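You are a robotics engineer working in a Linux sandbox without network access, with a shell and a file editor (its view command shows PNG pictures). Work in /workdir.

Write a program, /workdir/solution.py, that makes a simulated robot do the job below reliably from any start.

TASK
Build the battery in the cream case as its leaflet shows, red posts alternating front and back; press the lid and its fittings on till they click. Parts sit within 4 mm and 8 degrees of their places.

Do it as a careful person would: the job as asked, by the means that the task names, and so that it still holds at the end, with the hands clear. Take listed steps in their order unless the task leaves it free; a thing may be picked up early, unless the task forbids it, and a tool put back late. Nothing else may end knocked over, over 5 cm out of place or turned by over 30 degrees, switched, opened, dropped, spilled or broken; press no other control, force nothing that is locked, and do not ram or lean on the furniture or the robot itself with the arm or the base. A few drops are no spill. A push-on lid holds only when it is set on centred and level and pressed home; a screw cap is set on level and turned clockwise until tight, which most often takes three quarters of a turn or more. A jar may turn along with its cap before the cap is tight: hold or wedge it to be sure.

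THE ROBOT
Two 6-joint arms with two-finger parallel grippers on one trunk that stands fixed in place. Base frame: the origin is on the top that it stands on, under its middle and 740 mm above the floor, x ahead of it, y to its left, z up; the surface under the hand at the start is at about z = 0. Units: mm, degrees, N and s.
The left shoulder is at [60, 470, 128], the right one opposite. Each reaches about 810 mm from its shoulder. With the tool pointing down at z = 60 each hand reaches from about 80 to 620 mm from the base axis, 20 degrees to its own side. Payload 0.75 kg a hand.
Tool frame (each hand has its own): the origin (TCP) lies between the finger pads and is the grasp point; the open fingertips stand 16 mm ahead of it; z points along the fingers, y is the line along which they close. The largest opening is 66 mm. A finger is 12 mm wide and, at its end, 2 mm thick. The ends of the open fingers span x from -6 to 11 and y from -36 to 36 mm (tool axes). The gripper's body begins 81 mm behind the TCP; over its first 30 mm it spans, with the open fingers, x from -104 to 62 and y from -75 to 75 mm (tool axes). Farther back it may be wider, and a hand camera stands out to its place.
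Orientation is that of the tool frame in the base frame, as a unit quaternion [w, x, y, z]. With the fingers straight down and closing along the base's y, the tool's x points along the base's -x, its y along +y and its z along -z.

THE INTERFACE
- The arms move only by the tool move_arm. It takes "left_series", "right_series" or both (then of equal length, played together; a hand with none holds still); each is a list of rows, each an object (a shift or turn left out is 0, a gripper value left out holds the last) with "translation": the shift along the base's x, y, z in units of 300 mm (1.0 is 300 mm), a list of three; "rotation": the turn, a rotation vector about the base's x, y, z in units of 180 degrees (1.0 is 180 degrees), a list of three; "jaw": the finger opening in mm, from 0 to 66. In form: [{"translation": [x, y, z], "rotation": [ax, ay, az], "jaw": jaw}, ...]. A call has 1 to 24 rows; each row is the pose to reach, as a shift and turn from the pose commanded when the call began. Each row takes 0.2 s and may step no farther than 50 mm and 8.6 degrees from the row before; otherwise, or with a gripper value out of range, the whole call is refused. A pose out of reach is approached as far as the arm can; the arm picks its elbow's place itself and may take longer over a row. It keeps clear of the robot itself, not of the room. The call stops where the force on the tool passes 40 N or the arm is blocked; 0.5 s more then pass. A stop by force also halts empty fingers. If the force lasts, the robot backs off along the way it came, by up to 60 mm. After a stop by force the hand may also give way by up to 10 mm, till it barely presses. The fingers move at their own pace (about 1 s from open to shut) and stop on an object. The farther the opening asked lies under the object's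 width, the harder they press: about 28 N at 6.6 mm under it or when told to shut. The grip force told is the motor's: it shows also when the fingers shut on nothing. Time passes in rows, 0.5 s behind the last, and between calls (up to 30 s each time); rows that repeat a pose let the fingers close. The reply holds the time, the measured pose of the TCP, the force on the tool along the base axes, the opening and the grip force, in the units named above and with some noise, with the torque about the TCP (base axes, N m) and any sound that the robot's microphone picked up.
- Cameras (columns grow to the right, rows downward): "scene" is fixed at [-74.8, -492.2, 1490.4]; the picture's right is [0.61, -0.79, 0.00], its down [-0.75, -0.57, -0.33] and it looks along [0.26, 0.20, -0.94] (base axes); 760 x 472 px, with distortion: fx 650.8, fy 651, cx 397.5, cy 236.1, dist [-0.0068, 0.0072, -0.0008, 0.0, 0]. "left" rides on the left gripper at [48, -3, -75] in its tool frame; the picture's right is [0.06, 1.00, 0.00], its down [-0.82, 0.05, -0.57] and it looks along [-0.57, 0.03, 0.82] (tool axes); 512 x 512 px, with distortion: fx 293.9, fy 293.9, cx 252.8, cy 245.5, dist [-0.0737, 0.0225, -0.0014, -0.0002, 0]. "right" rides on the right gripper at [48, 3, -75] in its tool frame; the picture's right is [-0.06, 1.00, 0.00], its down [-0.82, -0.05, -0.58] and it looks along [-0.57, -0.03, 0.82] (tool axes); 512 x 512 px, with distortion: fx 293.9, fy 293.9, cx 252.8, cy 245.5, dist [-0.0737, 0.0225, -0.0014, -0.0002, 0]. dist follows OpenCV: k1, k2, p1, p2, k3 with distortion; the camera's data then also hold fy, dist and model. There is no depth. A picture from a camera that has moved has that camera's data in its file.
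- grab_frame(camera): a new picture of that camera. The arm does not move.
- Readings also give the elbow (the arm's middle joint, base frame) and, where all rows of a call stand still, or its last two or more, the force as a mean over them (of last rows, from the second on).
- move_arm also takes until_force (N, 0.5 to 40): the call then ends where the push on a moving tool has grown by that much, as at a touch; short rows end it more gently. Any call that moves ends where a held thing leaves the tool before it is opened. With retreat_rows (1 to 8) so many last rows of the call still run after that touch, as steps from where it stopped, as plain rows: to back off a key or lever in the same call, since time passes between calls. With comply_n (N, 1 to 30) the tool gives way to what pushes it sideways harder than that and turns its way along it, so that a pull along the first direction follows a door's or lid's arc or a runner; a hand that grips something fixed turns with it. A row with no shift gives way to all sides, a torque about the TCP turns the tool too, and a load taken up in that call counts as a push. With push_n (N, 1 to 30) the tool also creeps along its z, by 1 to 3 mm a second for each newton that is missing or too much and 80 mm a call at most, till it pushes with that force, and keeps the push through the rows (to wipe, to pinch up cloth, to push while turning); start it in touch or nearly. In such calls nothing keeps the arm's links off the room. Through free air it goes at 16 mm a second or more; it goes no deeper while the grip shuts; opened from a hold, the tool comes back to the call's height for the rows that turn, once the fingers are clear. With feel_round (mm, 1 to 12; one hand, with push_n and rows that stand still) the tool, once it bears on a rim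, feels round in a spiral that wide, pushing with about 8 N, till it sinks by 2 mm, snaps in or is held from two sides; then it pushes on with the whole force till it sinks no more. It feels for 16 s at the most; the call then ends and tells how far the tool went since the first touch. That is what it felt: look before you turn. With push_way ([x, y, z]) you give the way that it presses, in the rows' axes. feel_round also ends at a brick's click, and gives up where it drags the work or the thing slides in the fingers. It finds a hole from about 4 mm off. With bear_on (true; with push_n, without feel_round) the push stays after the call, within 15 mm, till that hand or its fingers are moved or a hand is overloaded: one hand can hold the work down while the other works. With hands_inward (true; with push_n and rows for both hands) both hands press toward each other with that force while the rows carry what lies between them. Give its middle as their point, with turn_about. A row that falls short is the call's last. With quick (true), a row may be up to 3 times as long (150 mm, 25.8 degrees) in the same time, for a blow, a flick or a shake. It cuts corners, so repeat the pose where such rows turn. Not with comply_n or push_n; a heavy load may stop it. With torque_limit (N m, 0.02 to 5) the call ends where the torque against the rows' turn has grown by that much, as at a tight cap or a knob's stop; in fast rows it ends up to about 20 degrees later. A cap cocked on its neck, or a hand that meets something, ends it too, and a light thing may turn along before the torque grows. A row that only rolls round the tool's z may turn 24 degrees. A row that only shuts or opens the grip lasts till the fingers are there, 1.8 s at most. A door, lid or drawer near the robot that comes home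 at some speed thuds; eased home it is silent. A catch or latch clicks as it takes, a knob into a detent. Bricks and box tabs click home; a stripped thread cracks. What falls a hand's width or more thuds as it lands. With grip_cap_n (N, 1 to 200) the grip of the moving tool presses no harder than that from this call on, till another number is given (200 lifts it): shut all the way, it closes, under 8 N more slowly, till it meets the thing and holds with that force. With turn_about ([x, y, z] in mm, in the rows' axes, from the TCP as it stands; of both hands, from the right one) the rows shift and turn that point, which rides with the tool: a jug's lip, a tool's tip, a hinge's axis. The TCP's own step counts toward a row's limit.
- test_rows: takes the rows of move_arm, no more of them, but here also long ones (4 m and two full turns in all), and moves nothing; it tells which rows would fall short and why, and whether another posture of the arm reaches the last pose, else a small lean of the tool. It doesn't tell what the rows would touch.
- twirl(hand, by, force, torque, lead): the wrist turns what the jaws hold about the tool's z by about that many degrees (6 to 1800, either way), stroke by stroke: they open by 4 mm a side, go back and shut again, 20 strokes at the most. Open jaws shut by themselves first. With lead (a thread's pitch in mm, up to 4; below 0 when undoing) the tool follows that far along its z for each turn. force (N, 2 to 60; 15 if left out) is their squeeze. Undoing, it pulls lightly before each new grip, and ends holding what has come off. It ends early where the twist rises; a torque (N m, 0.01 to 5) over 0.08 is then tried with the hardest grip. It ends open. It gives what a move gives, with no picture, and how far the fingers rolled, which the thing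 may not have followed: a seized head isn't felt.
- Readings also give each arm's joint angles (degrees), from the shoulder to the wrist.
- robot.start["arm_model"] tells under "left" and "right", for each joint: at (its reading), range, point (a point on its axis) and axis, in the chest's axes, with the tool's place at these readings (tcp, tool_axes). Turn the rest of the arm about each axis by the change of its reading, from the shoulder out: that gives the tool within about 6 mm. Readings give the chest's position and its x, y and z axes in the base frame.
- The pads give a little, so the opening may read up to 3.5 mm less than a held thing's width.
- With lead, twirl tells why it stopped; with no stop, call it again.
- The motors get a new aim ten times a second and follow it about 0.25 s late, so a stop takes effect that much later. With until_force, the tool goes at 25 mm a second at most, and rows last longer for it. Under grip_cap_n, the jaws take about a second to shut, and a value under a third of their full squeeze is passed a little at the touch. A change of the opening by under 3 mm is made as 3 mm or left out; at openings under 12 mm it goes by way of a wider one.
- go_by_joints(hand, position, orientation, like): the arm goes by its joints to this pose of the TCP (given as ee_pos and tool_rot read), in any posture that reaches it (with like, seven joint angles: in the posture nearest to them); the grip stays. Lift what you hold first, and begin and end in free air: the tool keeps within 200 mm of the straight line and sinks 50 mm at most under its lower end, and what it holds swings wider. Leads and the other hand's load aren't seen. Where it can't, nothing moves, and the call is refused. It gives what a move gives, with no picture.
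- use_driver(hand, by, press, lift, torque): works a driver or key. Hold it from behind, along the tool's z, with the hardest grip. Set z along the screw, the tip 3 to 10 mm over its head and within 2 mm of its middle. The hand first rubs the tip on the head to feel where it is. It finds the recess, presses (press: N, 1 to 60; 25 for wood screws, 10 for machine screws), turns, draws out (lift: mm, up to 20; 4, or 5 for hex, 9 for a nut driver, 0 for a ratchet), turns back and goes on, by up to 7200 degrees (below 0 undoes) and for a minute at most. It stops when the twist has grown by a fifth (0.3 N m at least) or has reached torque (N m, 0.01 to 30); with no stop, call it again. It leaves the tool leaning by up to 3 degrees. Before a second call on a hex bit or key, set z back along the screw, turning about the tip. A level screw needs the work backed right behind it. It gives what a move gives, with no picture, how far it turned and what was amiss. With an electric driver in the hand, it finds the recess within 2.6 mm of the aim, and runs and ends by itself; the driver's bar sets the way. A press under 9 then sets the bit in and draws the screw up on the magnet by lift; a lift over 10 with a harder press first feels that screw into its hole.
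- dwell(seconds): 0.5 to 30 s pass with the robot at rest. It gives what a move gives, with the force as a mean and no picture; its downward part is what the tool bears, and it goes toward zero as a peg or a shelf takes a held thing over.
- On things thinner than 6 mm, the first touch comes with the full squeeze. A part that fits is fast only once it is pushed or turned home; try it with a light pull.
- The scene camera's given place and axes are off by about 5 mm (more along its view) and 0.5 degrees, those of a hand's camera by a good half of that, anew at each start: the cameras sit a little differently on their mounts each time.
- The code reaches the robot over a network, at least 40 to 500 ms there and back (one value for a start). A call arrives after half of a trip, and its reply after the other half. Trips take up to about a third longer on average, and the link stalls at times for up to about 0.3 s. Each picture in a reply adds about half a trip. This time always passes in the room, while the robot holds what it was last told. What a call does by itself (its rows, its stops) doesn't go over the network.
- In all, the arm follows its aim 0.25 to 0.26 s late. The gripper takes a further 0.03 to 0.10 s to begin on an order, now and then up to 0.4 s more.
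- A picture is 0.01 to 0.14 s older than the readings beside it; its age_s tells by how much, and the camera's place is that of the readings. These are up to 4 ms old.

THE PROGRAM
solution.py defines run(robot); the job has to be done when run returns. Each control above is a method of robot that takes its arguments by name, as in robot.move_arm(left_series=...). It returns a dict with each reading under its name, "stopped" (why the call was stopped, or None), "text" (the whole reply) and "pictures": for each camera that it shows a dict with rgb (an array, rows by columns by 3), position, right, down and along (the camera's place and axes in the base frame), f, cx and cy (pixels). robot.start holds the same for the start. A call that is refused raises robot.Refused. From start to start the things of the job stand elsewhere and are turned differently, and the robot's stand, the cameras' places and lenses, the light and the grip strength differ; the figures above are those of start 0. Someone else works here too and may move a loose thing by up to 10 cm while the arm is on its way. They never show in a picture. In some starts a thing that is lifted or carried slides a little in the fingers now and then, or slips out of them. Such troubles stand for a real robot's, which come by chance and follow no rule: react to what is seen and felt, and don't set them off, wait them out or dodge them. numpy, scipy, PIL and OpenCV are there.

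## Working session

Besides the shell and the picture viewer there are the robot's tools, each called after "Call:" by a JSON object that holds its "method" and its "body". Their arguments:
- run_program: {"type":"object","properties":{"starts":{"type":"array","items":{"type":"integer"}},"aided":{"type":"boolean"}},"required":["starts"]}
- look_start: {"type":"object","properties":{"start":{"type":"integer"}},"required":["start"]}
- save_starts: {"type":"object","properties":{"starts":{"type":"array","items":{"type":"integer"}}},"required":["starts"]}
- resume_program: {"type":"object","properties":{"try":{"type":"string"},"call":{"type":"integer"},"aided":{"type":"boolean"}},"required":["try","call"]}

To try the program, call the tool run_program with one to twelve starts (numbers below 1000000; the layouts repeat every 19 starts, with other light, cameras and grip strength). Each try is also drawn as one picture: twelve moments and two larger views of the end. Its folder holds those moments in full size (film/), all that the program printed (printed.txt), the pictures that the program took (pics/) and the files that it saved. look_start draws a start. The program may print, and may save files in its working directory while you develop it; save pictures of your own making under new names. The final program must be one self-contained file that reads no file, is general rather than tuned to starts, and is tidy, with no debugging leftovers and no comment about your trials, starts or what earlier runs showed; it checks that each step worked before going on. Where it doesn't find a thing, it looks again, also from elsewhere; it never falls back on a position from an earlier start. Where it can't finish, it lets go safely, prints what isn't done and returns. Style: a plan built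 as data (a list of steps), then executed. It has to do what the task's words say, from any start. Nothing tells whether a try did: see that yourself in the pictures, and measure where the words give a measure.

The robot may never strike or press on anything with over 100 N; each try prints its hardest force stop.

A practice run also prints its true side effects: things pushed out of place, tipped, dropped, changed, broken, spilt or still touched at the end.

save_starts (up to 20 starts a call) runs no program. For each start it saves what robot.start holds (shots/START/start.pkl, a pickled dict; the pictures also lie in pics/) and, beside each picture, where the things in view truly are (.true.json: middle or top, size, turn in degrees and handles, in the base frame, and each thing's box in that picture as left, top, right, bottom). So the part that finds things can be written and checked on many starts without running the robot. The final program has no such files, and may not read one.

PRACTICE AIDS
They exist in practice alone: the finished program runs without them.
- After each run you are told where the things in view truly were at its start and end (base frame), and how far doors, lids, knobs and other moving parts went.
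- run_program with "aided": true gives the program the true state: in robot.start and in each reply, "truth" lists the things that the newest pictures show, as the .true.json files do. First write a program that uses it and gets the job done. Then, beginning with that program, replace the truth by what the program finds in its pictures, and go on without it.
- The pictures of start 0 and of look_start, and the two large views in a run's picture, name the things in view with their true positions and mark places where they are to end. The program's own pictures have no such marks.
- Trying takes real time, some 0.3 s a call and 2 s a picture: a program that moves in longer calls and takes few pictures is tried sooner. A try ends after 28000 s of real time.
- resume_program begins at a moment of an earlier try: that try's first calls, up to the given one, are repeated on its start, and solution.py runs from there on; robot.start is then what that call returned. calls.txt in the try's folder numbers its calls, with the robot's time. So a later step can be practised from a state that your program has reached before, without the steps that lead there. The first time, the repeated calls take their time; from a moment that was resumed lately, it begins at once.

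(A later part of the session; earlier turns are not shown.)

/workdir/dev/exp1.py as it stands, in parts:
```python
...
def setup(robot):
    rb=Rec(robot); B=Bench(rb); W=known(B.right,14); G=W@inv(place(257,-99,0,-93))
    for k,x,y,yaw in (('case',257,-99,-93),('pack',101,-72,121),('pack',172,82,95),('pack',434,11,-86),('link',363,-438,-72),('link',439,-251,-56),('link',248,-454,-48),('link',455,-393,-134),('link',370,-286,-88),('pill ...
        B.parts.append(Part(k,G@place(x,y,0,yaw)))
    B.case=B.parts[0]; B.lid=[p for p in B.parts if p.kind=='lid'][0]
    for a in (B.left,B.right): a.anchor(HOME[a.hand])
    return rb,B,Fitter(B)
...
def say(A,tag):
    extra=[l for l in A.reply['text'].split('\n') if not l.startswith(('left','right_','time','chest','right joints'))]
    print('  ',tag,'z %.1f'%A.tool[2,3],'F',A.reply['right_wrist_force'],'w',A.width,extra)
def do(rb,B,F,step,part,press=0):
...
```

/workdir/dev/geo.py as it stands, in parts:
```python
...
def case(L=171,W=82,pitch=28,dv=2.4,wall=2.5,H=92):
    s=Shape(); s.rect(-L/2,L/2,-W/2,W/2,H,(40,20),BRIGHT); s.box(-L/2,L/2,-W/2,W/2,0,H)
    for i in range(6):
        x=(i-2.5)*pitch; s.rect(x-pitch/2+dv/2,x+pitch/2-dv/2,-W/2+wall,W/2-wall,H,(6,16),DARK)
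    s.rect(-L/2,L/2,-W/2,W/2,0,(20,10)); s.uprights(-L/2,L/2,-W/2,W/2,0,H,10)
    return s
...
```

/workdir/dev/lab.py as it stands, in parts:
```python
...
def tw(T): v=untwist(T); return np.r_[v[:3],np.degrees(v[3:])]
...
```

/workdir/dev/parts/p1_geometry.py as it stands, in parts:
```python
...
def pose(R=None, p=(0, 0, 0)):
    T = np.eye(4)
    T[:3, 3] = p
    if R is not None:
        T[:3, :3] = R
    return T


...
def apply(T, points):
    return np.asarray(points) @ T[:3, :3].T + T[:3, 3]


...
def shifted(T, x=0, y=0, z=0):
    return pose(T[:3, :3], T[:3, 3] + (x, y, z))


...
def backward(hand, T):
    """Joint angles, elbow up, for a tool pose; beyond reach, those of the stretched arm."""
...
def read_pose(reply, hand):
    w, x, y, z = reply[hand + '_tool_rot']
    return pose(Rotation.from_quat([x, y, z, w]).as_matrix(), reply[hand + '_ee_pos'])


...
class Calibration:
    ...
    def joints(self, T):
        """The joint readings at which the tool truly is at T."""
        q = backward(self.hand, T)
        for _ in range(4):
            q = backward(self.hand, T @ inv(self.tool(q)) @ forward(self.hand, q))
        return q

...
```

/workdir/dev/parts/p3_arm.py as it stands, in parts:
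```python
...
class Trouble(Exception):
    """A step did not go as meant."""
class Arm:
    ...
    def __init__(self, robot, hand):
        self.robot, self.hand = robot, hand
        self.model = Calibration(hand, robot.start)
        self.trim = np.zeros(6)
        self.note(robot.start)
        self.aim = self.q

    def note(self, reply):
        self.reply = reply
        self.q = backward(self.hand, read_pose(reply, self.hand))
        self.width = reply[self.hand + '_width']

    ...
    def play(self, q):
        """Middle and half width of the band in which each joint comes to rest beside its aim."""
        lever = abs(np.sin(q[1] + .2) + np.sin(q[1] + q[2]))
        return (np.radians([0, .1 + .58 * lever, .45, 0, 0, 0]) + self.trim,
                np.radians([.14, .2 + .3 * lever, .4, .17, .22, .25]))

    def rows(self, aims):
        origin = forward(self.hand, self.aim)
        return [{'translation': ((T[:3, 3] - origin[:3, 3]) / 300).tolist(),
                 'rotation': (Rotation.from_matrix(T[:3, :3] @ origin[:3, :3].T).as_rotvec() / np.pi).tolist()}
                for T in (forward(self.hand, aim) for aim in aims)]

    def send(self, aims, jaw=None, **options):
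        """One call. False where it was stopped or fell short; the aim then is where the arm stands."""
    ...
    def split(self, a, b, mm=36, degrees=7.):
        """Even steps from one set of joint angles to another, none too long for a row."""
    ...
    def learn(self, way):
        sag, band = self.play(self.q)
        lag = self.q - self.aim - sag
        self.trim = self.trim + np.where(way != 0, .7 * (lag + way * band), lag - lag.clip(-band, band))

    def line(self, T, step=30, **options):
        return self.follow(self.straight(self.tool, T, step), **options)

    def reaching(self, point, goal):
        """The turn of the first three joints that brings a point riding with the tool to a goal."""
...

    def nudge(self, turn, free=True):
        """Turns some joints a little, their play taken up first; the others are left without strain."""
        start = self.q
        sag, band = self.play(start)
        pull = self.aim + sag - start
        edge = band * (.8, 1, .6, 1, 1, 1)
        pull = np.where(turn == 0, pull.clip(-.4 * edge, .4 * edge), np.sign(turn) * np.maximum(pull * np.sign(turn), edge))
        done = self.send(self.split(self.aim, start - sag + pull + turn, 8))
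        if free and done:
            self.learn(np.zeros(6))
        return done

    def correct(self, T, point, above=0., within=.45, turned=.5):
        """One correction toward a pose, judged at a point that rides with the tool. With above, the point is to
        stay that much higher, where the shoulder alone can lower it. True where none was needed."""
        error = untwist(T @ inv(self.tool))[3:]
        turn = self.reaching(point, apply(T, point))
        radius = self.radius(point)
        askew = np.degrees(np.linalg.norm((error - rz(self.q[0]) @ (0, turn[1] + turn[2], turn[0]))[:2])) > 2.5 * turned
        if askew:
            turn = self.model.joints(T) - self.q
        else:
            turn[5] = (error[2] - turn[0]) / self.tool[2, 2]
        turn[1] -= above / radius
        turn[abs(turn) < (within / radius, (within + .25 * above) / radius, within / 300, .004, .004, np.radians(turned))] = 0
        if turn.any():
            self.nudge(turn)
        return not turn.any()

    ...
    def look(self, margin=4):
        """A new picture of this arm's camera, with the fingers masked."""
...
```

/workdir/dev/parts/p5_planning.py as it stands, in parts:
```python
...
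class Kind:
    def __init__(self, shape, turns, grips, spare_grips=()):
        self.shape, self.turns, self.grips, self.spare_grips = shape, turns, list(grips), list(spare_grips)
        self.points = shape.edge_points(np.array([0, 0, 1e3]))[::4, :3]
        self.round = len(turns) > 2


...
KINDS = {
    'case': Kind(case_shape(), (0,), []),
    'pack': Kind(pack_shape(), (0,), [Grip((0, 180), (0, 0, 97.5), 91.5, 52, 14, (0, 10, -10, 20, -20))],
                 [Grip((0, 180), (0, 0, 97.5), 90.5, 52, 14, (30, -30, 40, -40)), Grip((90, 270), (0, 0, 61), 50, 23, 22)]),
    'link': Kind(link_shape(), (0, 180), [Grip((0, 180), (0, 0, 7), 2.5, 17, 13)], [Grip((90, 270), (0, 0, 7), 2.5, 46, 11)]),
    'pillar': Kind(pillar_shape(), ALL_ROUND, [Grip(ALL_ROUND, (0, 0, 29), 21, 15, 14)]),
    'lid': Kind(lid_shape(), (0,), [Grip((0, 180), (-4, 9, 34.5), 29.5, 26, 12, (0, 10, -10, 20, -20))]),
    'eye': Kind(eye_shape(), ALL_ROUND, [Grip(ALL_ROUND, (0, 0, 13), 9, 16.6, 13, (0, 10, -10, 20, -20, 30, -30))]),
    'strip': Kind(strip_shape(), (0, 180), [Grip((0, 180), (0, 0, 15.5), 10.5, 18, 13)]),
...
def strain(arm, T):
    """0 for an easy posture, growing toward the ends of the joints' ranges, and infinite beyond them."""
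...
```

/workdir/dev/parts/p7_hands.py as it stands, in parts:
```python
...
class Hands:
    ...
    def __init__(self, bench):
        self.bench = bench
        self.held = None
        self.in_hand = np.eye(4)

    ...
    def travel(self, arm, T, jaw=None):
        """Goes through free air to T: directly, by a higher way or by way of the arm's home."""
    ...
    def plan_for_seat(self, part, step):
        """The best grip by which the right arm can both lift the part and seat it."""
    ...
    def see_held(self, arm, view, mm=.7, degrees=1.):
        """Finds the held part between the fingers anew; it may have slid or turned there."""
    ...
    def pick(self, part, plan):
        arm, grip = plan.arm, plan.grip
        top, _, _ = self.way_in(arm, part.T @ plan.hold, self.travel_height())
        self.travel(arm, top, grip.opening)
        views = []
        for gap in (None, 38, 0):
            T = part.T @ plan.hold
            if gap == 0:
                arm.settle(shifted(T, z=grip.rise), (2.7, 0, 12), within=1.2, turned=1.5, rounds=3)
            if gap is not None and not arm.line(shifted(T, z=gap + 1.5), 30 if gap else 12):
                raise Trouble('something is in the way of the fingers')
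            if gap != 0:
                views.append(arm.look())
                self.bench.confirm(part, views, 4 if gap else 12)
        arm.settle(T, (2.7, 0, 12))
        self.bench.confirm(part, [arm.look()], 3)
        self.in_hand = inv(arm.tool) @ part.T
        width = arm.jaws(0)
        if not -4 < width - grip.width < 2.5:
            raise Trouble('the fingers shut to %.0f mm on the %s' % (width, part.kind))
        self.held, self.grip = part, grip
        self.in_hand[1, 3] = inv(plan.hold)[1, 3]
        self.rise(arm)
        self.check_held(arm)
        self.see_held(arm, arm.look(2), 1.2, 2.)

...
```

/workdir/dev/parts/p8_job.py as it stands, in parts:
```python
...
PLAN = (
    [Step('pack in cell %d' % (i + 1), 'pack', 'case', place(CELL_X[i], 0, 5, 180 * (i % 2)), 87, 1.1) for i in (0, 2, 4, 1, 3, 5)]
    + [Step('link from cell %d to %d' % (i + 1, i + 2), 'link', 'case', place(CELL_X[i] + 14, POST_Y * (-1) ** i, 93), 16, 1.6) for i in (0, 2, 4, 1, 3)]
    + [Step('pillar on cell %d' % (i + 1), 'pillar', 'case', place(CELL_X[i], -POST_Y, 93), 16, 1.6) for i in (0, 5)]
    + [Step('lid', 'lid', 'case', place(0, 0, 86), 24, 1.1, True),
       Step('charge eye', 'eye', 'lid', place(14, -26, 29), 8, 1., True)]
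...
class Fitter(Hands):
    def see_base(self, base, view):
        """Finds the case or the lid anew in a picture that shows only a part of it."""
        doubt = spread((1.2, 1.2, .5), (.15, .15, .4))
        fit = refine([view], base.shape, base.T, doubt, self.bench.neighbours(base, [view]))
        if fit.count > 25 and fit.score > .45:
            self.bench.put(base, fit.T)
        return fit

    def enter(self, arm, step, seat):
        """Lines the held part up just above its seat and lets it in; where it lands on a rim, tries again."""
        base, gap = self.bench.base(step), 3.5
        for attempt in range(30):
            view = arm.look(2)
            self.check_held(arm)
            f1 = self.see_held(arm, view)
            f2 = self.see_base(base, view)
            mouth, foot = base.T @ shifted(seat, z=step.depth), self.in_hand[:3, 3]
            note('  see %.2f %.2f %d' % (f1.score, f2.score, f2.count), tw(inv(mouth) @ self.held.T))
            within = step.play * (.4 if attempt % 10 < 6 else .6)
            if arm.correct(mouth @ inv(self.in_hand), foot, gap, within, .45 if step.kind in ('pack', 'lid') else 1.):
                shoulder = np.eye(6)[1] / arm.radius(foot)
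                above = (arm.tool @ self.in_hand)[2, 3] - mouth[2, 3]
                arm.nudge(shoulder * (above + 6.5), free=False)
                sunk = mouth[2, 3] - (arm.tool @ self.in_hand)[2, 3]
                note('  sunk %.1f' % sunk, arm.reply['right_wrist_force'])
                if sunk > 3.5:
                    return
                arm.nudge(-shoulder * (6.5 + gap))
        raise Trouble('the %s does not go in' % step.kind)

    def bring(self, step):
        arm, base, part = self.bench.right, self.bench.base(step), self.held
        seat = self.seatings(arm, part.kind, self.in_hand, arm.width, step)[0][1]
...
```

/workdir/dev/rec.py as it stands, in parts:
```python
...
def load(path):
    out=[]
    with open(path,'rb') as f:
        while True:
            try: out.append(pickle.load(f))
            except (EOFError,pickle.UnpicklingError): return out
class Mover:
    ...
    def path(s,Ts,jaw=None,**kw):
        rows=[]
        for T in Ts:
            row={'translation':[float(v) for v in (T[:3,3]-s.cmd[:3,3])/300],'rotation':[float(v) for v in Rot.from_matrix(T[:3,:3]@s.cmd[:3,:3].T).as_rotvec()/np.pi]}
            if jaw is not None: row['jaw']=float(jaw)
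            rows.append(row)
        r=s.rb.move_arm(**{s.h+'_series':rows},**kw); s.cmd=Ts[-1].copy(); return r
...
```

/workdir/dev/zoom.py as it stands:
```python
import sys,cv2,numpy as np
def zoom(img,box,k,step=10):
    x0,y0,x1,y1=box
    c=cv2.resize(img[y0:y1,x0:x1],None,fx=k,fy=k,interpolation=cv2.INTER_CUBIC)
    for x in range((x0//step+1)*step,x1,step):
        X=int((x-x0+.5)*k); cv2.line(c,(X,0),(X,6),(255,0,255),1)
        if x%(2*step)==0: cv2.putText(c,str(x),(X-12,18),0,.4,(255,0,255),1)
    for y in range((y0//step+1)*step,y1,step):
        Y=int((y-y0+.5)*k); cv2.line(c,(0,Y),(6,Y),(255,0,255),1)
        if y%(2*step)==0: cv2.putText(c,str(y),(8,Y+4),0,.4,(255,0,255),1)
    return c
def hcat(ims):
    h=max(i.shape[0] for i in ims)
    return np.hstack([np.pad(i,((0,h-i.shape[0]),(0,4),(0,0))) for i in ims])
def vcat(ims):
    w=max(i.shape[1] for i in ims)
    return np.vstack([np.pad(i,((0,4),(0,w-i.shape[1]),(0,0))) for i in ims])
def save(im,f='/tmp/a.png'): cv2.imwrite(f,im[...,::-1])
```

```bash
cd /workdir/dev && cat > f3.py <<'E'
from lab import *
L=load(sys.argv[1]+'/log.pkl'); h='right'; a,b=int(sys.argv[2]),int(sys.argv[3])
cmd=read_pose(L[0][2],h); qp=backward(h,cmd); cp=qp
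for i,(n,k,r) in enumerate(L):
    if n=='go_by_joints' and k['hand']==h:
        o=k['orientation']; cmd=pose(Rotation.from_quat([o[1],o[2],o[3],o[0]]).as_matrix(),k['position'])
    if n=='move_arm' and h+'_series' in k:
        w=k[h+'_series'][-1]; cmd=pose(Rotation.from_rotvec(np.array(w['rotation'])*np.pi).as_matrix()@cmd[:3,:3],cmd[:3,3]+np.array(w['translation'])*300)
        if r['stopped']: cmd=read_pose(r,h)
        q=np.radians(np.delete(r[h+'_joint angles'],2)); qc=backward(h,cmd)
        if a<=i<b: print(i,'daim',np.degrees(qc-cp)[:5],'dq',np.degrees(q-qp)[:5],'lag',np.degrees(q-qc)[:5])
        qp=q; cp=qc
E
python f3.py ../runs/009_start14 22 72
```

```text
22 daim [-0.1  -1.58  0.31 -0.01 -0.01] dq [-0.1  0.1 -0.1  0.   0.3] lag [ 0.2   2.2   0.53 -0.16  0.1 ]
24 daim [-0.33 -1.61  2.2   0.72 -2.16] dq [-0.5 -1.3  2.1  0.8 -2.2] lag [ 0.03  2.51  0.43 -0.08  0.07]
26 daim [ 0.   -0.53  0.39  0.   -0.  ] dq [ 0.  -0.4  0.3  0.  -0.1] lag [ 0.03  2.64  0.34 -0.08 -0.03]
28 daim [0.   0.38 0.17 0.   0.  ] dq [ 0.   0.   0.5  0.  -0.1] lag [ 0.03  2.26  0.67 -0.08 -0.13]
30 daim [ 0.    0.06 -0.59  0.   -0.  ] dq [ 0.   0.  -0.1  0.   0.1] lag [ 0.03  2.2   1.16 -0.08 -0.03]
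32 daim [ 0.21  0.   -0.33 -0.    0.  ] dq [ 0.   0.  -0.7  0.   0.2] lag [-0.18  2.2   0.79 -0.08  0.17]
34 daim [-0.01  0.01  0.33  0.    0.23] dq [0. 0. 0. 0. 0.] lag [-0.17  2.2   0.46 -0.08 -0.07]
36 daim [ 0.    0.    0.21 -0.   -0.  ] dq [0.1 0.  0.2 0.  0. ] lag [-0.07  2.2   0.44 -0.08 -0.07]
38 daim [ 0.    2.16 -0.29  0.    0.  ] dq [0.  0.6 0.  0.1 0. ] lag [-0.07  0.63  0.73  0.02 -0.07]
39 daim [ 0.   -3.23  0.    0.   -0.  ] dq [-0.1 -1.2  0.   0.   0.2] lag [-0.17  2.66  0.73  0.02  0.13]
41 daim [-0.2   2.06 -0.53 -0.    0.05] dq [ 0.1  0.1 -0.1  0.   0. ] lag [0.13 0.71 1.16 0.02 0.09]
43 daim [-0.07  0.7   0.19  0.    0.  ] dq [ 0.   0.4 -0.2  0.  -0.1] lag [ 0.2   0.41  0.77  0.02 -0.01]
45 daim [-0.1   0.27  0.34  0.02 -0.  ] dq [0.  0.4 0.  0.  0. ] lag [ 0.3   0.54  0.43  0.   -0.01]
47 daim [-0.11 -1.36  0.19 -0.    0.  ] dq [-0.2  0.   0.3  0.   0.1] lag [0.22 1.89 0.54 0.   0.09]
49 daim [ 0.39  0.45 -0.81 -0.    0.  ] dq [ 0.   0.  -0.6  0.   0.2] lag [-0.18  1.45  0.75  0.    0.29]
51 daim [-0.02  0.    0.34  0.    0.1 ] dq [ 0.1  0.   0.   0.  -0.2] lag [-0.06  1.44  0.41  0.   -0.02]
53 daim [0.   0.   0.37 0.   0.  ] dq [0.  0.  0.2 0.  0. ] lag [-0.06  1.44  0.24  0.   -0.02]
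55 daim [-0.    0.02  0.21  0.   -0.  ] dq [0.1 0.  0.6 0.  0. ] lag [ 0.04  1.42  0.63  0.   -0.02]
57 daim [ 0.03 -0.71 -0.35  0.   -0.07] dq [-0.1  0.   0.2  0.  -0.1] lag [-0.08  2.13  1.18  0.   -0.05]
59 daim [ 0.   -0.25 -0.42 -0.   -0.  ] dq [ 0.   0.  -0.6  0.   0.1] lag [-0.08  2.38  1.    0.    0.05]
61 daim [-0.17  0.43 -0.    0.01  0.01] dq [ 0.   0.   0.   0.  -0.2] lag [ 0.08  1.95  1.   -0.   -0.16]
63 daim [-0.07 -0.76  0.62  0.01 -0.12] dq [-0.1  0.   0.   0.   0. ] lag [ 0.05  2.71  0.38 -0.02 -0.03]
65 daim [ 0.08 -0.33  0.3   0.02  0.  ] dq [ 0.  -0.6  0.6  0.  -0.2] lag [-0.03  2.44  0.69 -0.04 -0.23]
67 daim [ 0.    1.3  -0.59  0.   -0.12] dq [0.  0.  0.1 0.  0. ] lag [-0.03  1.14  1.38 -0.04 -0.12]
69 daim [ 0.8   1.12 -1.69 -1.17  1.38] dq [ 0.7  0.5 -1.7 -1.1  1.2] lag [-0.14  0.53  1.37  0.03 -0.3 ]
71 daim [ 0.    0.64  0.31 -0.   -0.16] dq [ 0.   0.7  0.   0.  -0.1] lag [-0.14  0.59  1.05  0.03 -0.23]
```

```bash
cd /workdir && cat > solution.py <<'E'
import sys; sys.path.insert(0,'/workdir/dev')
from exp1 import *
def run(robot):
    rb,B,F=setup(robot); P=B.parts; A=B.right; step=PLAN[0]; part=P[1]
    F.pick(part,F.plan_for_seat(part,step)); seat=step.seat
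    T=shifted(B.case.T@seat@inv(F.in_hand),z=87+8); F.travel(A,shifted(T,z=30)); A.line(T,15)
    def see():
        v=A.look(2); F.see_held(A,v); F.see_base(B.case,v); return tw(inv(B.case.T@shifted(seat,z=95))@part.T)
    see(); T=shifted(B.case.T@seat@inv(F.in_hand),z=95); g=A.model.joints(T); foot=F.in_hand[:3,3]; rng=np.random.default_rng(0)
    base=A.aim.copy()
    # A: same run-up from above, end point corrected
    up=A.model.joints(shifted(T,z=20))-g; sag,band=A.play(g); out=[]
    for i in range(9):
        A.send([base+up*1.6,base+up*1.6,base+up,base+up*.6,base+up*.25,base]); e=see(); out.append(e[:3])
        base=base+.7*A.reaching(foot,apply(shifted(B.case.T@seat,z=95),(0,0,0)))
    print('A',*np.round(out,1))
    # B: run-up of waist and elbow only
    for name,prof in (('B',[1,1,.5,.15,0]),('B2',[1,0]),('B3',[1,1,.75,.5,.3,.15,.05,0])):
      up=-np.radians([.8,0,2,0,0,0]); out=[]
      for i in range(9):
        A.send([base+up*k for k in prof]); e=see(); out.append(e[:3])
        d=A.reaching(foot,apply(shifted(B.case.T@seat,z=95),(0,0,0))); d[1]=0; base=base+.7*d
      print(name,*np.round(out,1))
    # C: dying dither
    up=np.radians([.35,0,1.0,0,0,0]); out=[]
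    for i in range(9):
        A.send([base+up*k for k in (1,-.85,.7,-.58,.46,-.36,.26,-.16,0)]); e=see(); out.append(e[:3])
        d=A.reaching(foot,apply(shifted(B.case.T@seat,z=95),(0,0,0))); d[1]=0; base=base+.7*d
    print('C',*np.round(out,1))
    for off in ((2.5,0),(0,2.5),(-2,-2),(3,-1)):
        T=B.case.T@shifted(seat,*off,87+3)@inv(F.in_hand); A.line(shifted(T,z=20)); A.line(T,10); print('start',see()); t0=A.reply['time']
        A.send([A.aim]*2,push_n=10,feel_round=4); say(A,'feel %.1f'%(A.reply['time']-t0)); W=B.case.T; print('end',see(),tw(inv(W)@B.case.T))
        A.aim=A.q; A.line(shifted(T,z=10),10)
E
```

```text
(no output)
```

Call:
{"method": "run_program", "body": {"starts": [14], "aided": true}}

```text
start 14: the program ran to its end; ended at 187 s after 132 calls; force stops 0; side effects: none; picture: runs/010_start14/film.png
truly, at the start (base frame, mm): empty battery case middle [257.0, -99.0, 46.0], turned -93.0 degrees; plate pack middle [282.0, 201.0, 60.0], turned -88.0 degrees; plate pack middle [172.0, 82.0, 52.0], turned 95.0 degrees; plate pack middle [101.0, -72.0, 52.0], turned 121.0 degrees; plate pack middle [159.0, 272.0, 52.0], turned 175.0 degrees; plate pack middle [124.0, 172.0, 52.0], turned 166.0 degrees; plate pack middle [434.0, 11.0, 52.0], turned -86.0 degrees; cell link middle [363.0, -438.0, 5.0], turned -72.0 degrees; cell link middle [439.0, -251.0, 5.0], turned -56.0 degrees; cell link middle [248.0, -454.0, 5.0], turned -48.0 degrees; cell link middle [455.0, -393.0, 5.0], turned -134.0 degrees; cell link middle [370.0, -286.0, 5.0], turned -88.0 degrees; terminal pillar middle [352.0, -104.0, 20.0], turned -125.0 degrees; terminal pillar middle [221.0, -393.0, 20.0], turned -169.0 degrees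; blue battery lid middle [433.0, -110.0, 20.0], turned -90.0 degrees; yellow vent strip middle [106.0, -174.0, 10.0], turned 163.0 degrees
truly, at the end (base frame, mm): empty battery case middle [214.0, -181.0, 46.0], turned -118.0 degrees; plate pack middle [282.0, 201.0, 60.0], turned -88.0 degrees; plate pack middle [172.0, 82.0, 52.0], turned 95.0 degrees; plate pack middle [313.0, -92.0, 12.0], turned -27.0 degrees; plate pack middle [159.0, 272.0, 52.0], turned 175.0 degrees; plate pack middle [124.0, 172.0, 52.0], turned 166.0 degrees; plate pack middle [434.0, 11.0, 52.0], turned -86.0 degrees; cell link middle [363.0, -438.0, 5.0], turned -72.0 degrees; cell link middle [439.0, -251.0, 5.0], turned -56.0 degrees; cell link middle [248.0, -454.0, 5.0], turned -48.0 degrees; cell link middle [455.0, -393.0, 5.0], turned -134.0 degrees; cell link middle [370.0, -286.0, 5.0], turned -88.0 degrees; terminal pillar middle [352.0, -104.0, 20.0], turned -124.0 degrees; blue battery lid middle [433.0, -110.0, 20.0], turned -90.0 degrees; yellow vent strip middle [106.0, -174.0, 10.0], turned 163.0 degrees; green charge eye middle [338.0, -378.0, 10.0], turned -76.0 degrees
confirm pack 0.71 179 [-0.19  0.03  0.3   0.04 -0.2   0.43]
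confirm pack 0.73 355 [-0.06  0.09 -0.08  0.13  0.01 -0.01]
confirm pack 0.74 172 [-0.02 -0.    0.23 -0.13  0.04 -0.02]
A [-1.1 -0.3 -1.6] [ 0.9 -1.1 -3.3] [-0.1 -1.1 -1.1] [-1.  -0.9  2. ] [-0.6  0.3 -0.2] [0.1 0.9 1.8] [ 1.1  0.3 -3.6] [0.4 0.8 1. ] [ 0.5  0.8 -0.3]
B [-0.   1.9  0.4] [ 0.2 -0.3  0.4] [0.8 0.1 0.3] [-0.7  0.3  1.5] [ 1.   0.4 -1.4] [-1.  -0.   2.2] [0.2 0.1 0.6] [ 0.9 -0.2 -0.4] [-0.1  0.1  0.5]
B2 [ 1.2 -0.1 -1.2] [-0.1  0.   0.5] [-0.3  0.4  0.4] [-0.7  0.5  0.6] [ 2.4 -0.3 -2.8] [-0.3  0.9  1.4] [1.7 0.7 1.3] [0.5 0.1 0.5] [ 1.2 -0.3  1. ]
B3 [-0.2  0.1  1. ] [ 1.1 -0.1  0.6] [-0.1  0.3  1.1] [-0.3  0.3  2.4] [ 1.5 -0.6  1.2] [-0.3  0.7  2.4] [1.3 1.1 2.3] [-1.   0.1  2. ] [ 2.7 -0.1  0.3]
C [ 1.4 -1.5  0.7] [ 0.1 -1.   5.1] [-0.6 -0.4  5. ] [ 1.6 -1.2  2.1] [-0.9  0.8  2.9] [ 1.1 -0.   3.3] [-0.4  0.9  3.4] [0.7 0.4 4.5] [1.6 0.1 3.9]
start [ 2.02 -0.32 -4.62  0.31 -0.54  0.35]
   feel 12.8 z 129.6 F [0.9, 1.2, -0.8] w 51.4 []
end [ -0.97  -2.42 -79.05   0.83   0.48  -0.09] [-0.81  1.01  0.09 -0.01 -0.01  0.25]
start [-0.82  2.71 -7.8  -0.49 -0.72  0.33]
   feel 14.5 z 194.5 F [4.6, 7.2, 13.4] w 51.8 ['the right tool went since the first touch: [5.3, 0.2, -5.7]']
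end [ -2.47  16.59 -11.71   4.73   0.68  -0.69] [0. 0. 0. 0. 0. 0.]
start [-0.1  -4.57 -6.23 -0.81 -1.66  0.2 ]
   feel 20.9 z 150.9 F [-1.6, -3.2, -2.3] w 5.0 ['the right tool went since the first touch: [-15.6, 13.2, -48.1]', 'stopped in row 2 (right hand): the held thing left the tool; the commanded pose is now the measured one']
end [-63.75 -10.59 -53.59   5.34  25.86   2.46] [0. 0. 0. 0. 0. 0.]
start [-7.76  2.95  1.69  0.56  6.86  0.4 ]
   feel 12.9 z 140.4 F [5.5, 14.6, 2.6] w 0.0 []
end [ 10.42  -0.71 -74.6    0.77   6.79   2.08] [0. 0. 0. 0. 0. 0.]
```

```bash
cd /workdir/runs/010_start14 && cut -c1-420 printed.txt | sed -n 4,12p
```

```text
A [-1.1 -0.3 -1.6] [ 0.9 -1.1 -3.3] [-0.1 -1.1 -1.1] [-1.  -0.9  2. ] [-0.6  0.3 -0.2] [0.1 0.9 1.8] [ 1.1  0.3 -3.6] [0.4 0.8 1. ] [ 0.5  0.8 -0.3]
B [-0.   1.9  0.4] [ 0.2 -0.3  0.4] [0.8 0.1 0.3] [-0.7  0.3  1.5] [ 1.   0.4 -1.4] [-1.  -0.   2.2] [0.2 0.1 0.6] [ 0.9 -0.2 -0.4] [-0.1  0.1  0.5]
B2 [ 1.2 -0.1 -1.2] [-0.1  0.   0.5] [-0.3  0.4  0.4] [-0.7  0.5  0.6] [ 2.4 -0.3 -2.8] [-0.3  0.9  1.4] [1.7 0.7 1.3] [0.5 0.1 0.5] [ 1.2 -0.3  1. ]
B3 [-0.2  0.1  1. ] [ 1.1 -0.1  0.6] [-0.1  0.3  1.1] [-0.3  0.3  2.4] [ 1.5 -0.6  1.2] [-0.3  0.7  2.4] [1.3 1.1 2.3] [-1.   0.1  2. ] [ 2.7 -0.1  0.3]
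C [ 1.4 -1.5  0.7] [ 0.1 -1.   5.1] [-0.6 -0.4  5. ] [ 1.6 -1.2  2.1] [-0.9  0.8  2.9] [ 1.1 -0.   3.3] [-0.4  0.9  3.4] [0.7 0.4 4.5] [1.6 0.1 3.9]
start [ 2.02 -0.32 -4.62  0.31 -0.54  0.35]
   feel 12.8 z 129.6 F [0.9, 1.2, -0.8] w 51.4 []
end [ -0.97  -2.42 -79.05   0.83   0.48  -0.09] [-0.81  1.01  0.09 -0.01 -0.01  0.25]
start [-0.82  2.71 -7.8  -0.49 -0.72  0.33]
```

```bash
cd /workdir
cd dev/parts && python - <<'E'
f='p3_arm.py'; s=open(f).read()
a=s.index("        lever = abs("); b=s.index("    def rows(")
s=s[:a]+'''        fore = abs(np.sin(q[1] + q[2]))
        shoulder = .1 + (.58 + .34 * self.load) * abs(np.sin(q[1] + .2) + fore)
        elbow = .1 + (.36 + .4 * self.load) * fore
        return (np.radians([0, shoulder, elbow, 0, 0, 0]) + self.trim,
                np.radians([.14, .12 + .55 * shoulder, .15 + .42 * elbow, .17, .22, .25]))

'''+s[b:]
s=s.replace("        self.trim = np.zeros(6)\n","        self.trim = np.zeros(6)\n        self.load = 0.\n")
a=s.index("    def nudge("); b=s.index("    def correct(")
s=s[:a]+'''    def nudge(self, turn, free=True):
        """Turns some joints a little, their play taken up first; the others are left without strain.
        The elbow jerks from rest, so it draws back upward and takes a run."""
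        start = self.q
        sag, band = self.play(start)
        way = np.sign(turn)
        way[2] = abs(way[2])
        pull = self.aim + sag - start
        pull = np.where(way == 0, pull.clip(-.5 * band, .5 * band), way * np.maximum(pull * way, .9 * band))
        pull[2] = band[2] if way[2] else pull[2]
        aim = start - sag + pull + turn
        run = [aim - np.radians([0, 0, back, 0, 0, 0]) for back in (2, 2, 1, .3) if way[2]]
        done = self.send(self.split(self.aim, (run or [aim])[0], 20) + run[1:] + [aim] * bool(run))
        if free and done:
            self.learn(way * (np.arange(6) == 2))
        return done

'''+s[b:]
s=s.replace("np.where(way != 0, .7 * (lag + way * band)","np.where(way != 0, .5 * (lag + way * band)")
s=s.replace("(within + .25 * above) / radius","(within + .4 * above) / radius")
open(f,'w').write(s)
f='p7_hands.py'; s=open(f).read()
s=s.replace("        self.held, self.grip = part, grip\n","        self.held, self.grip, arm.load = part, grip, KINDS[part.kind].load\n")
s=s.replace("        self.held = None\n        arm.jaws","        self.held, arm.load = None, 0.\n        arm.jaws")
open(f,'w').write(s)
f='p5_planning.py'; s=open(f).read()
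s=s.replace("spare_grips=()):\n","spare_grips=(), load=0.):\n        self.load = load\n").replace("50, 23, 22)]),","50, 23, 22)], 1.),").replace("12, (0, 10, -10, 20, -20))]),\n    'eye'","12, (0, 10, -10, 20, -20))], load=.4),\n    'eye'")
open(f,'w').write(s)
f='p8_job.py'; s=open(f).read()
s=s.replace("self.bench.base(step), 3.5","self.bench.base(step), 4.5").replace("(.4 if attempt % 10 < 6 else .6)","(.5 if attempt % 10 < 5 else .7)")
a=s.index("                above = (arm.tool"); b=s.index("        raise Trouble('the %s does not go in'")
s=s[:a]+'''                sunk = mouth[2, 3] - (arm.tool @ self.in_hand)[2, 3]
                for push in (6.5 - sunk, 4):
                    arm.nudge(shoulder * push, free=False)
                    sunk = mouth[2, 3] - (arm.tool @ self.in_hand)[2, 3]
                    note('  sunk %.1f' % sunk, arm.reply['right_wrist_force'])
                    if sunk > 3.5:
                        return
                arm.nudge(-shoulder * (sunk + gap + 1))
'''+s[b:]
open(f,'w').write(s)
E
cd /workdir && cat > solution.py <<'E'
import sys; sys.path.insert(0,'/workdir/dev')
from exp1 import *
def run(robot):
    rb,B,F=setup(robot); P=B.parts; S={s.name:s for s in PLAN}
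    for name,i,press in (('pack in cell 1',1,0),('pack in cell 2',2,0),('pack in cell 6',3,0),('link from cell 1 to 2',4,0),('pillar on cell 1',9,0),('pillar on cell 6',10,0),('lid',11,8)):
        do(rb,B,F,S[name],P[i],press)
E
```

```text
(no output)
```

Call:
{"method": "run_program", "body": {"starts": [14], "aided": true}}

```text
start 14: the program crashed; ended at 101 s after 101 calls; force stops 2, the hardest at 40 N; side effects: nb pack5 is still touched; picture: runs/011_start14/film.png
truly, at the start (base frame, mm): empty battery case middle [257.0, -99.0, 46.0], turned -93.0 degrees; plate pack middle [282.0, 201.0, 60.0], turned -88.0 degrees; plate pack middle [172.0, 82.0, 52.0], turned 95.0 degrees; plate pack middle [101.0, -72.0, 52.0], turned 121.0 degrees; plate pack middle [159.0, 272.0, 52.0], turned 175.0 degrees; plate pack middle [124.0, 172.0, 52.0], turned 166.0 degrees; plate pack middle [434.0, 11.0, 52.0], turned -86.0 degrees; cell link middle [363.0, -438.0, 5.0], turned -72.0 degrees; cell link middle [439.0, -251.0, 5.0], turned -56.0 degrees; cell link middle [248.0, -454.0, 5.0], turned -48.0 degrees; cell link middle [455.0, -393.0, 5.0], turned -134.0 degrees; cell link middle [370.0, -286.0, 5.0], turned -88.0 degrees; terminal pillar middle [352.0, -104.0, 20.0], turned -125.0 degrees; terminal pillar middle [221.0, -393.0, 20.0], turned -169.0 degrees; blue battery lid middle [433.0, -110.0, 20.0], turned -90.0 degrees; yellow vent strip middle [106.0, -174.0, 10.0], turned 163.0 degrees
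truly, at the end (base frame, mm): empty battery case middle [257.0, -99.0, 46.0], turned -93.0 degrees; plate pack middle [282.0, 201.0, 60.0], turned -88.0 degrees; plate pack middle [259.0, -57.0, 57.0], turned 87.0 degrees; plate pack middle [260.0, -29.0, 57.0], turned -93.0 degrees; plate pack middle [159.0, 272.0, 52.0], turned 175.0 degrees; plate pack middle [124.0, 172.0, 52.0], turned 166.0 degrees; plate pack middle [416.0, -14.0, 72.0], turned -86.0 degrees; cell link middle [363.0, -438.0, 5.0], turned -72.0 degrees; cell link middle [439.0, -251.0, 5.0], turned -56.0 degrees; cell link middle [455.0, -393.0, 5.0], turned -134.0 degrees; cell link middle [370.0, -286.0, 5.0], turned -88.0 degrees; terminal pillar middle [352.0, -104.0, 20.0], turned -125.0 degrees; terminal pillar middle [221.0, -393.0, 20.0], turned -169.0 degrees; blue battery lid middle [432.0, -122.0, 20.0], turned -86.0 degrees; yellow vent strip middle [106.0, -174.0, 10.0], turned 163.0 degrees; yellow vent strip middle [233.0, -296.0, 10.0], turned 98.0 degrees
]
  sunk 6.3 [-2.0, -2.9, -3.1]
   down z 113.3 F [2.3, 4.0, 6.2] w 51.4 []
   at [ 0.14 -0.05 -0.46  0.02 -0.05  0.24]
   at [ 1.28  0.91 -0.42  0.69 -0.63 -0.53]
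  truth [257.0, -99.0, 46.0] -93.0 {(-70.1, -0.7, 0.0, 0, 5.0, 109.0)}
== pack in cell 2 46.6 41
plan 0.3 0.254489282868418 169.99999999999997
confirm pack 0.77 176 [ 0.34  0.02  0.2   0.18  0.12 -0.18]
confirm pack 0.75 351 [-0.14 -0.02 -0.46  0.05  0.1  -0.05]
confirm pack 0.7 174 [-0.5  -0.13  0.77 -0.23 -0.11 -0.1 ]
  see 0.75 0.86 100 [ 0.29  0.47 10.53 -0.12 -0.08  0.46]
  see 0.75 0.85 101 [ 1.77 -1.08  4.74 -0.57 -0.83  0.35]
  see 0.70 0.68 96 [-0.51 -0.52  2.1  -0.47 -0.33  0.49]
  see 0.72 0.77 100 [ 0.13  1.13  2.23 -0.41 -0.33 -0.11]
  see 0.71 0.77 100 [ 0.11  1.08  2.24 -0.42 -0.34 -0.12]
  see 0.72 0.76 100 [ 0.11  1.08  2.25 -0.42 -0.33 -0.04]
  see 0.70 0.74 87 [-0.98 -1.48  2.16 -0.33 -0.38 -0.36]
  see 0.70 0.67 101 [-0.68 -0.85  2.12 -0.41 -0.38 -0.18]
  see 0.69 0.73 100 [-0.31 -0.03  2.14 -0.45 -0.35 -0.14]
  sunk 4.7 [1.9, 0.5, 0.0]
   down z 112.1 F [1.7, 2.9, 7.7] w 51.5 []
   at [ 1.59 -0.12 -0.48 -0.16 -0.43  0.35]
   at [-6.63  0.88  0.41  0.67  5.09  0.27]
  truth [257.0, -99.0, 46.0] -93.0 {(-70.1, -0.7, 0.0, 0, 5.0, 109.0), (-42.0, -0.2, 180.0, 0, 5.0, 109.0)}
== pack in cell 6 79.9 82
plan 0.2 1.3430369693397113 160.00000000000003
confirm pack 0.8 175 [-0.29 -0.22  0.3  -0.22 -0.15 -0.19]
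confirm pack 0.75 348 [ 0.07 -0.08 -0.01  0.05  0.05 -0.01]
confirm pack 0.71 171 [ 0.19  0.16 -0.13  0.05 -0.09  0.01]
Traceback (most recent call last):
  File "solution.py", line 6, in run
    do(rb,B,F,S[name],P[i],press)
    ~~^^^^^^^^^^^^^^^^^^^^^^^^^^^
  File "/workdir/dev/exp1.py", line 18, in do
    F.pick(part,plan); seat=F.bring(step); base=B.base(step); T=base.T@seat@inv(F.in_hand)
                            ~~~~~~~^^^^^^
  File "/workdir/dev/parts/p8_job.py", line 60, in bring
    self.travel(arm, raised(arm, shifted(T, z=step.depth + 25), self.travel_height(part.kind, self.in_hand)))
    ~~~~~~~~~~~^^^^^^^^^^^^^^^^^^^^^^^^^^^^^^^^^^^^^^^^^^^^^^^^^^^^^^^^^^^^^^^^^^^^^^^^^^^^^^^^^^^^^^^^^^^^^^
  File "/workdir/dev/parts/p7_hands.py", line 57, in travel
    raise Trouble('no free way for the %s arm' % arm.hand)
lab.Trouble: no free way for the right arm
```

```bash
cd /workdir/runs/011_start14 && grep -v confirm printed.txt | cut -c1-220 | head -70
```

```text
== pack in cell 1 3.1 2
plan 0.2 0.25533829079725145 180.0
  see 0.69 0.79 129 [ 2.72  0.8   8.08  0.13 -0.33  0.05]
  see 0.70 0.79 122 [-1.81 -1.97  2.13 -0.03 -0.65  0.16]
  see 0.69 0.82 123 [-1.01 -0.17  4.78 -0.02 -0.47  0.06]
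  see 0.69 0.86 122 [-2.67  0.96  6.1   0.18 -0.18  0.14]
  see 0.68 0.80 133 [ 0.3  -1.    1.84 -0.27 -0.51 -0.19]
  see 0.68 0.80 133 [ 0.4  -0.59  3.22 -0.24 -0.52 -0.32]
  see 0.72 0.82 126 [-0.79  0.51  4.74  0.01 -0.44 -0.08]
  sunk 6.3 [-2.0, -2.9, -3.1]
   down z 113.3 F [2.3, 4.0, 6.2] w 51.4 []
   at [ 0.14 -0.05 -0.46  0.02 -0.05  0.24]
   at [ 1.28  0.91 -0.42  0.69 -0.63 -0.53]
  truth [257.0, -99.0, 46.0] -93.0 {(-70.1, -0.7, 0.0, 0, 5.0, 109.0)}
== pack in cell 2 46.6 41
plan 0.3 0.254489282868418 169.99999999999997
  see 0.75 0.86 100 [ 0.29  0.47 10.53 -0.12 -0.08  0.46]
  see 0.75 0.85 101 [ 1.77 -1.08  4.74 -0.57 -0.83  0.35]
  see 0.70 0.68 96 [-0.51 -0.52  2.1  -0.47 -0.33  0.49]
  see 0.72 0.77 100 [ 0.13  1.13  2.23 -0.41 -0.33 -0.11]
  see 0.71 0.77 100 [ 0.11  1.08  2.24 -0.42 -0.34 -0.12]
  see 0.72 0.76 100 [ 0.11  1.08  2.25 -0.42 -0.33 -0.04]
  see 0.70 0.74 87 [-0.98 -1.48  2.16 -0.33 -0.38 -0.36]
  see 0.70 0.67 101 [-0.68 -0.85  2.12 -0.41 -0.38 -0.18]
  see 0.69 0.73 100 [-0.31 -0.03  2.14 -0.45 -0.35 -0.14]
  sunk 4.7 [1.9, 0.5, 0.0]
   down z 112.1 F [1.7, 2.9, 7.7] w 51.5 []
   at [ 1.59 -0.12 -0.48 -0.16 -0.43  0.35]
   at [-6.63  0.88  0.41  0.67  5.09  0.27]
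  truth [257.0, -99.0, 46.0] -93.0 {(-70.1, -0.7, 0.0, 0, 5.0, 109.0), (-42.0, -0.2, 180.0, 0, 5.0, 109.0)}
== pack in cell 6 79.9 82
plan 0.2 1.3430369693397113 160.00000000000003
Traceback (most recent call last):
  File "solution.py", line 6, in run
    do(rb,B,F,S[name],P[i],press)
    ~~^^^^^^^^^^^^^^^^^^^^^^^^^^^
  File "/workdir/dev/exp1.py", line 18, in do
    F.pick(part,plan); seat=F.bring(step); base=B.base(step); T=base.T@seat@inv(F.in_hand)
                            ~~~~~~~^^^^^^
  File "/workdir/dev/parts/p8_job.py", line 60, in bring
    self.travel(arm, raised(arm, shifted(T, z=step.depth + 25), self.travel_height(part.kind, self.in_hand)))
    ~~~~~~~~~~~^^^^^^^^^^^^^^^^^^^^^^^^^^^^^^^^^^^^^^^^^^^^^^^^^^^^^^^^^^^^^^^^^^^^^^^^^^^^^^^^^^^^^^^^^^^^^^
  File "/workdir/dev/parts/p7_hands.py", line 57, in travel
    raise Trouble('no free way for the %s arm' % arm.hand)
lab.Trouble: no free way for the right arm
```

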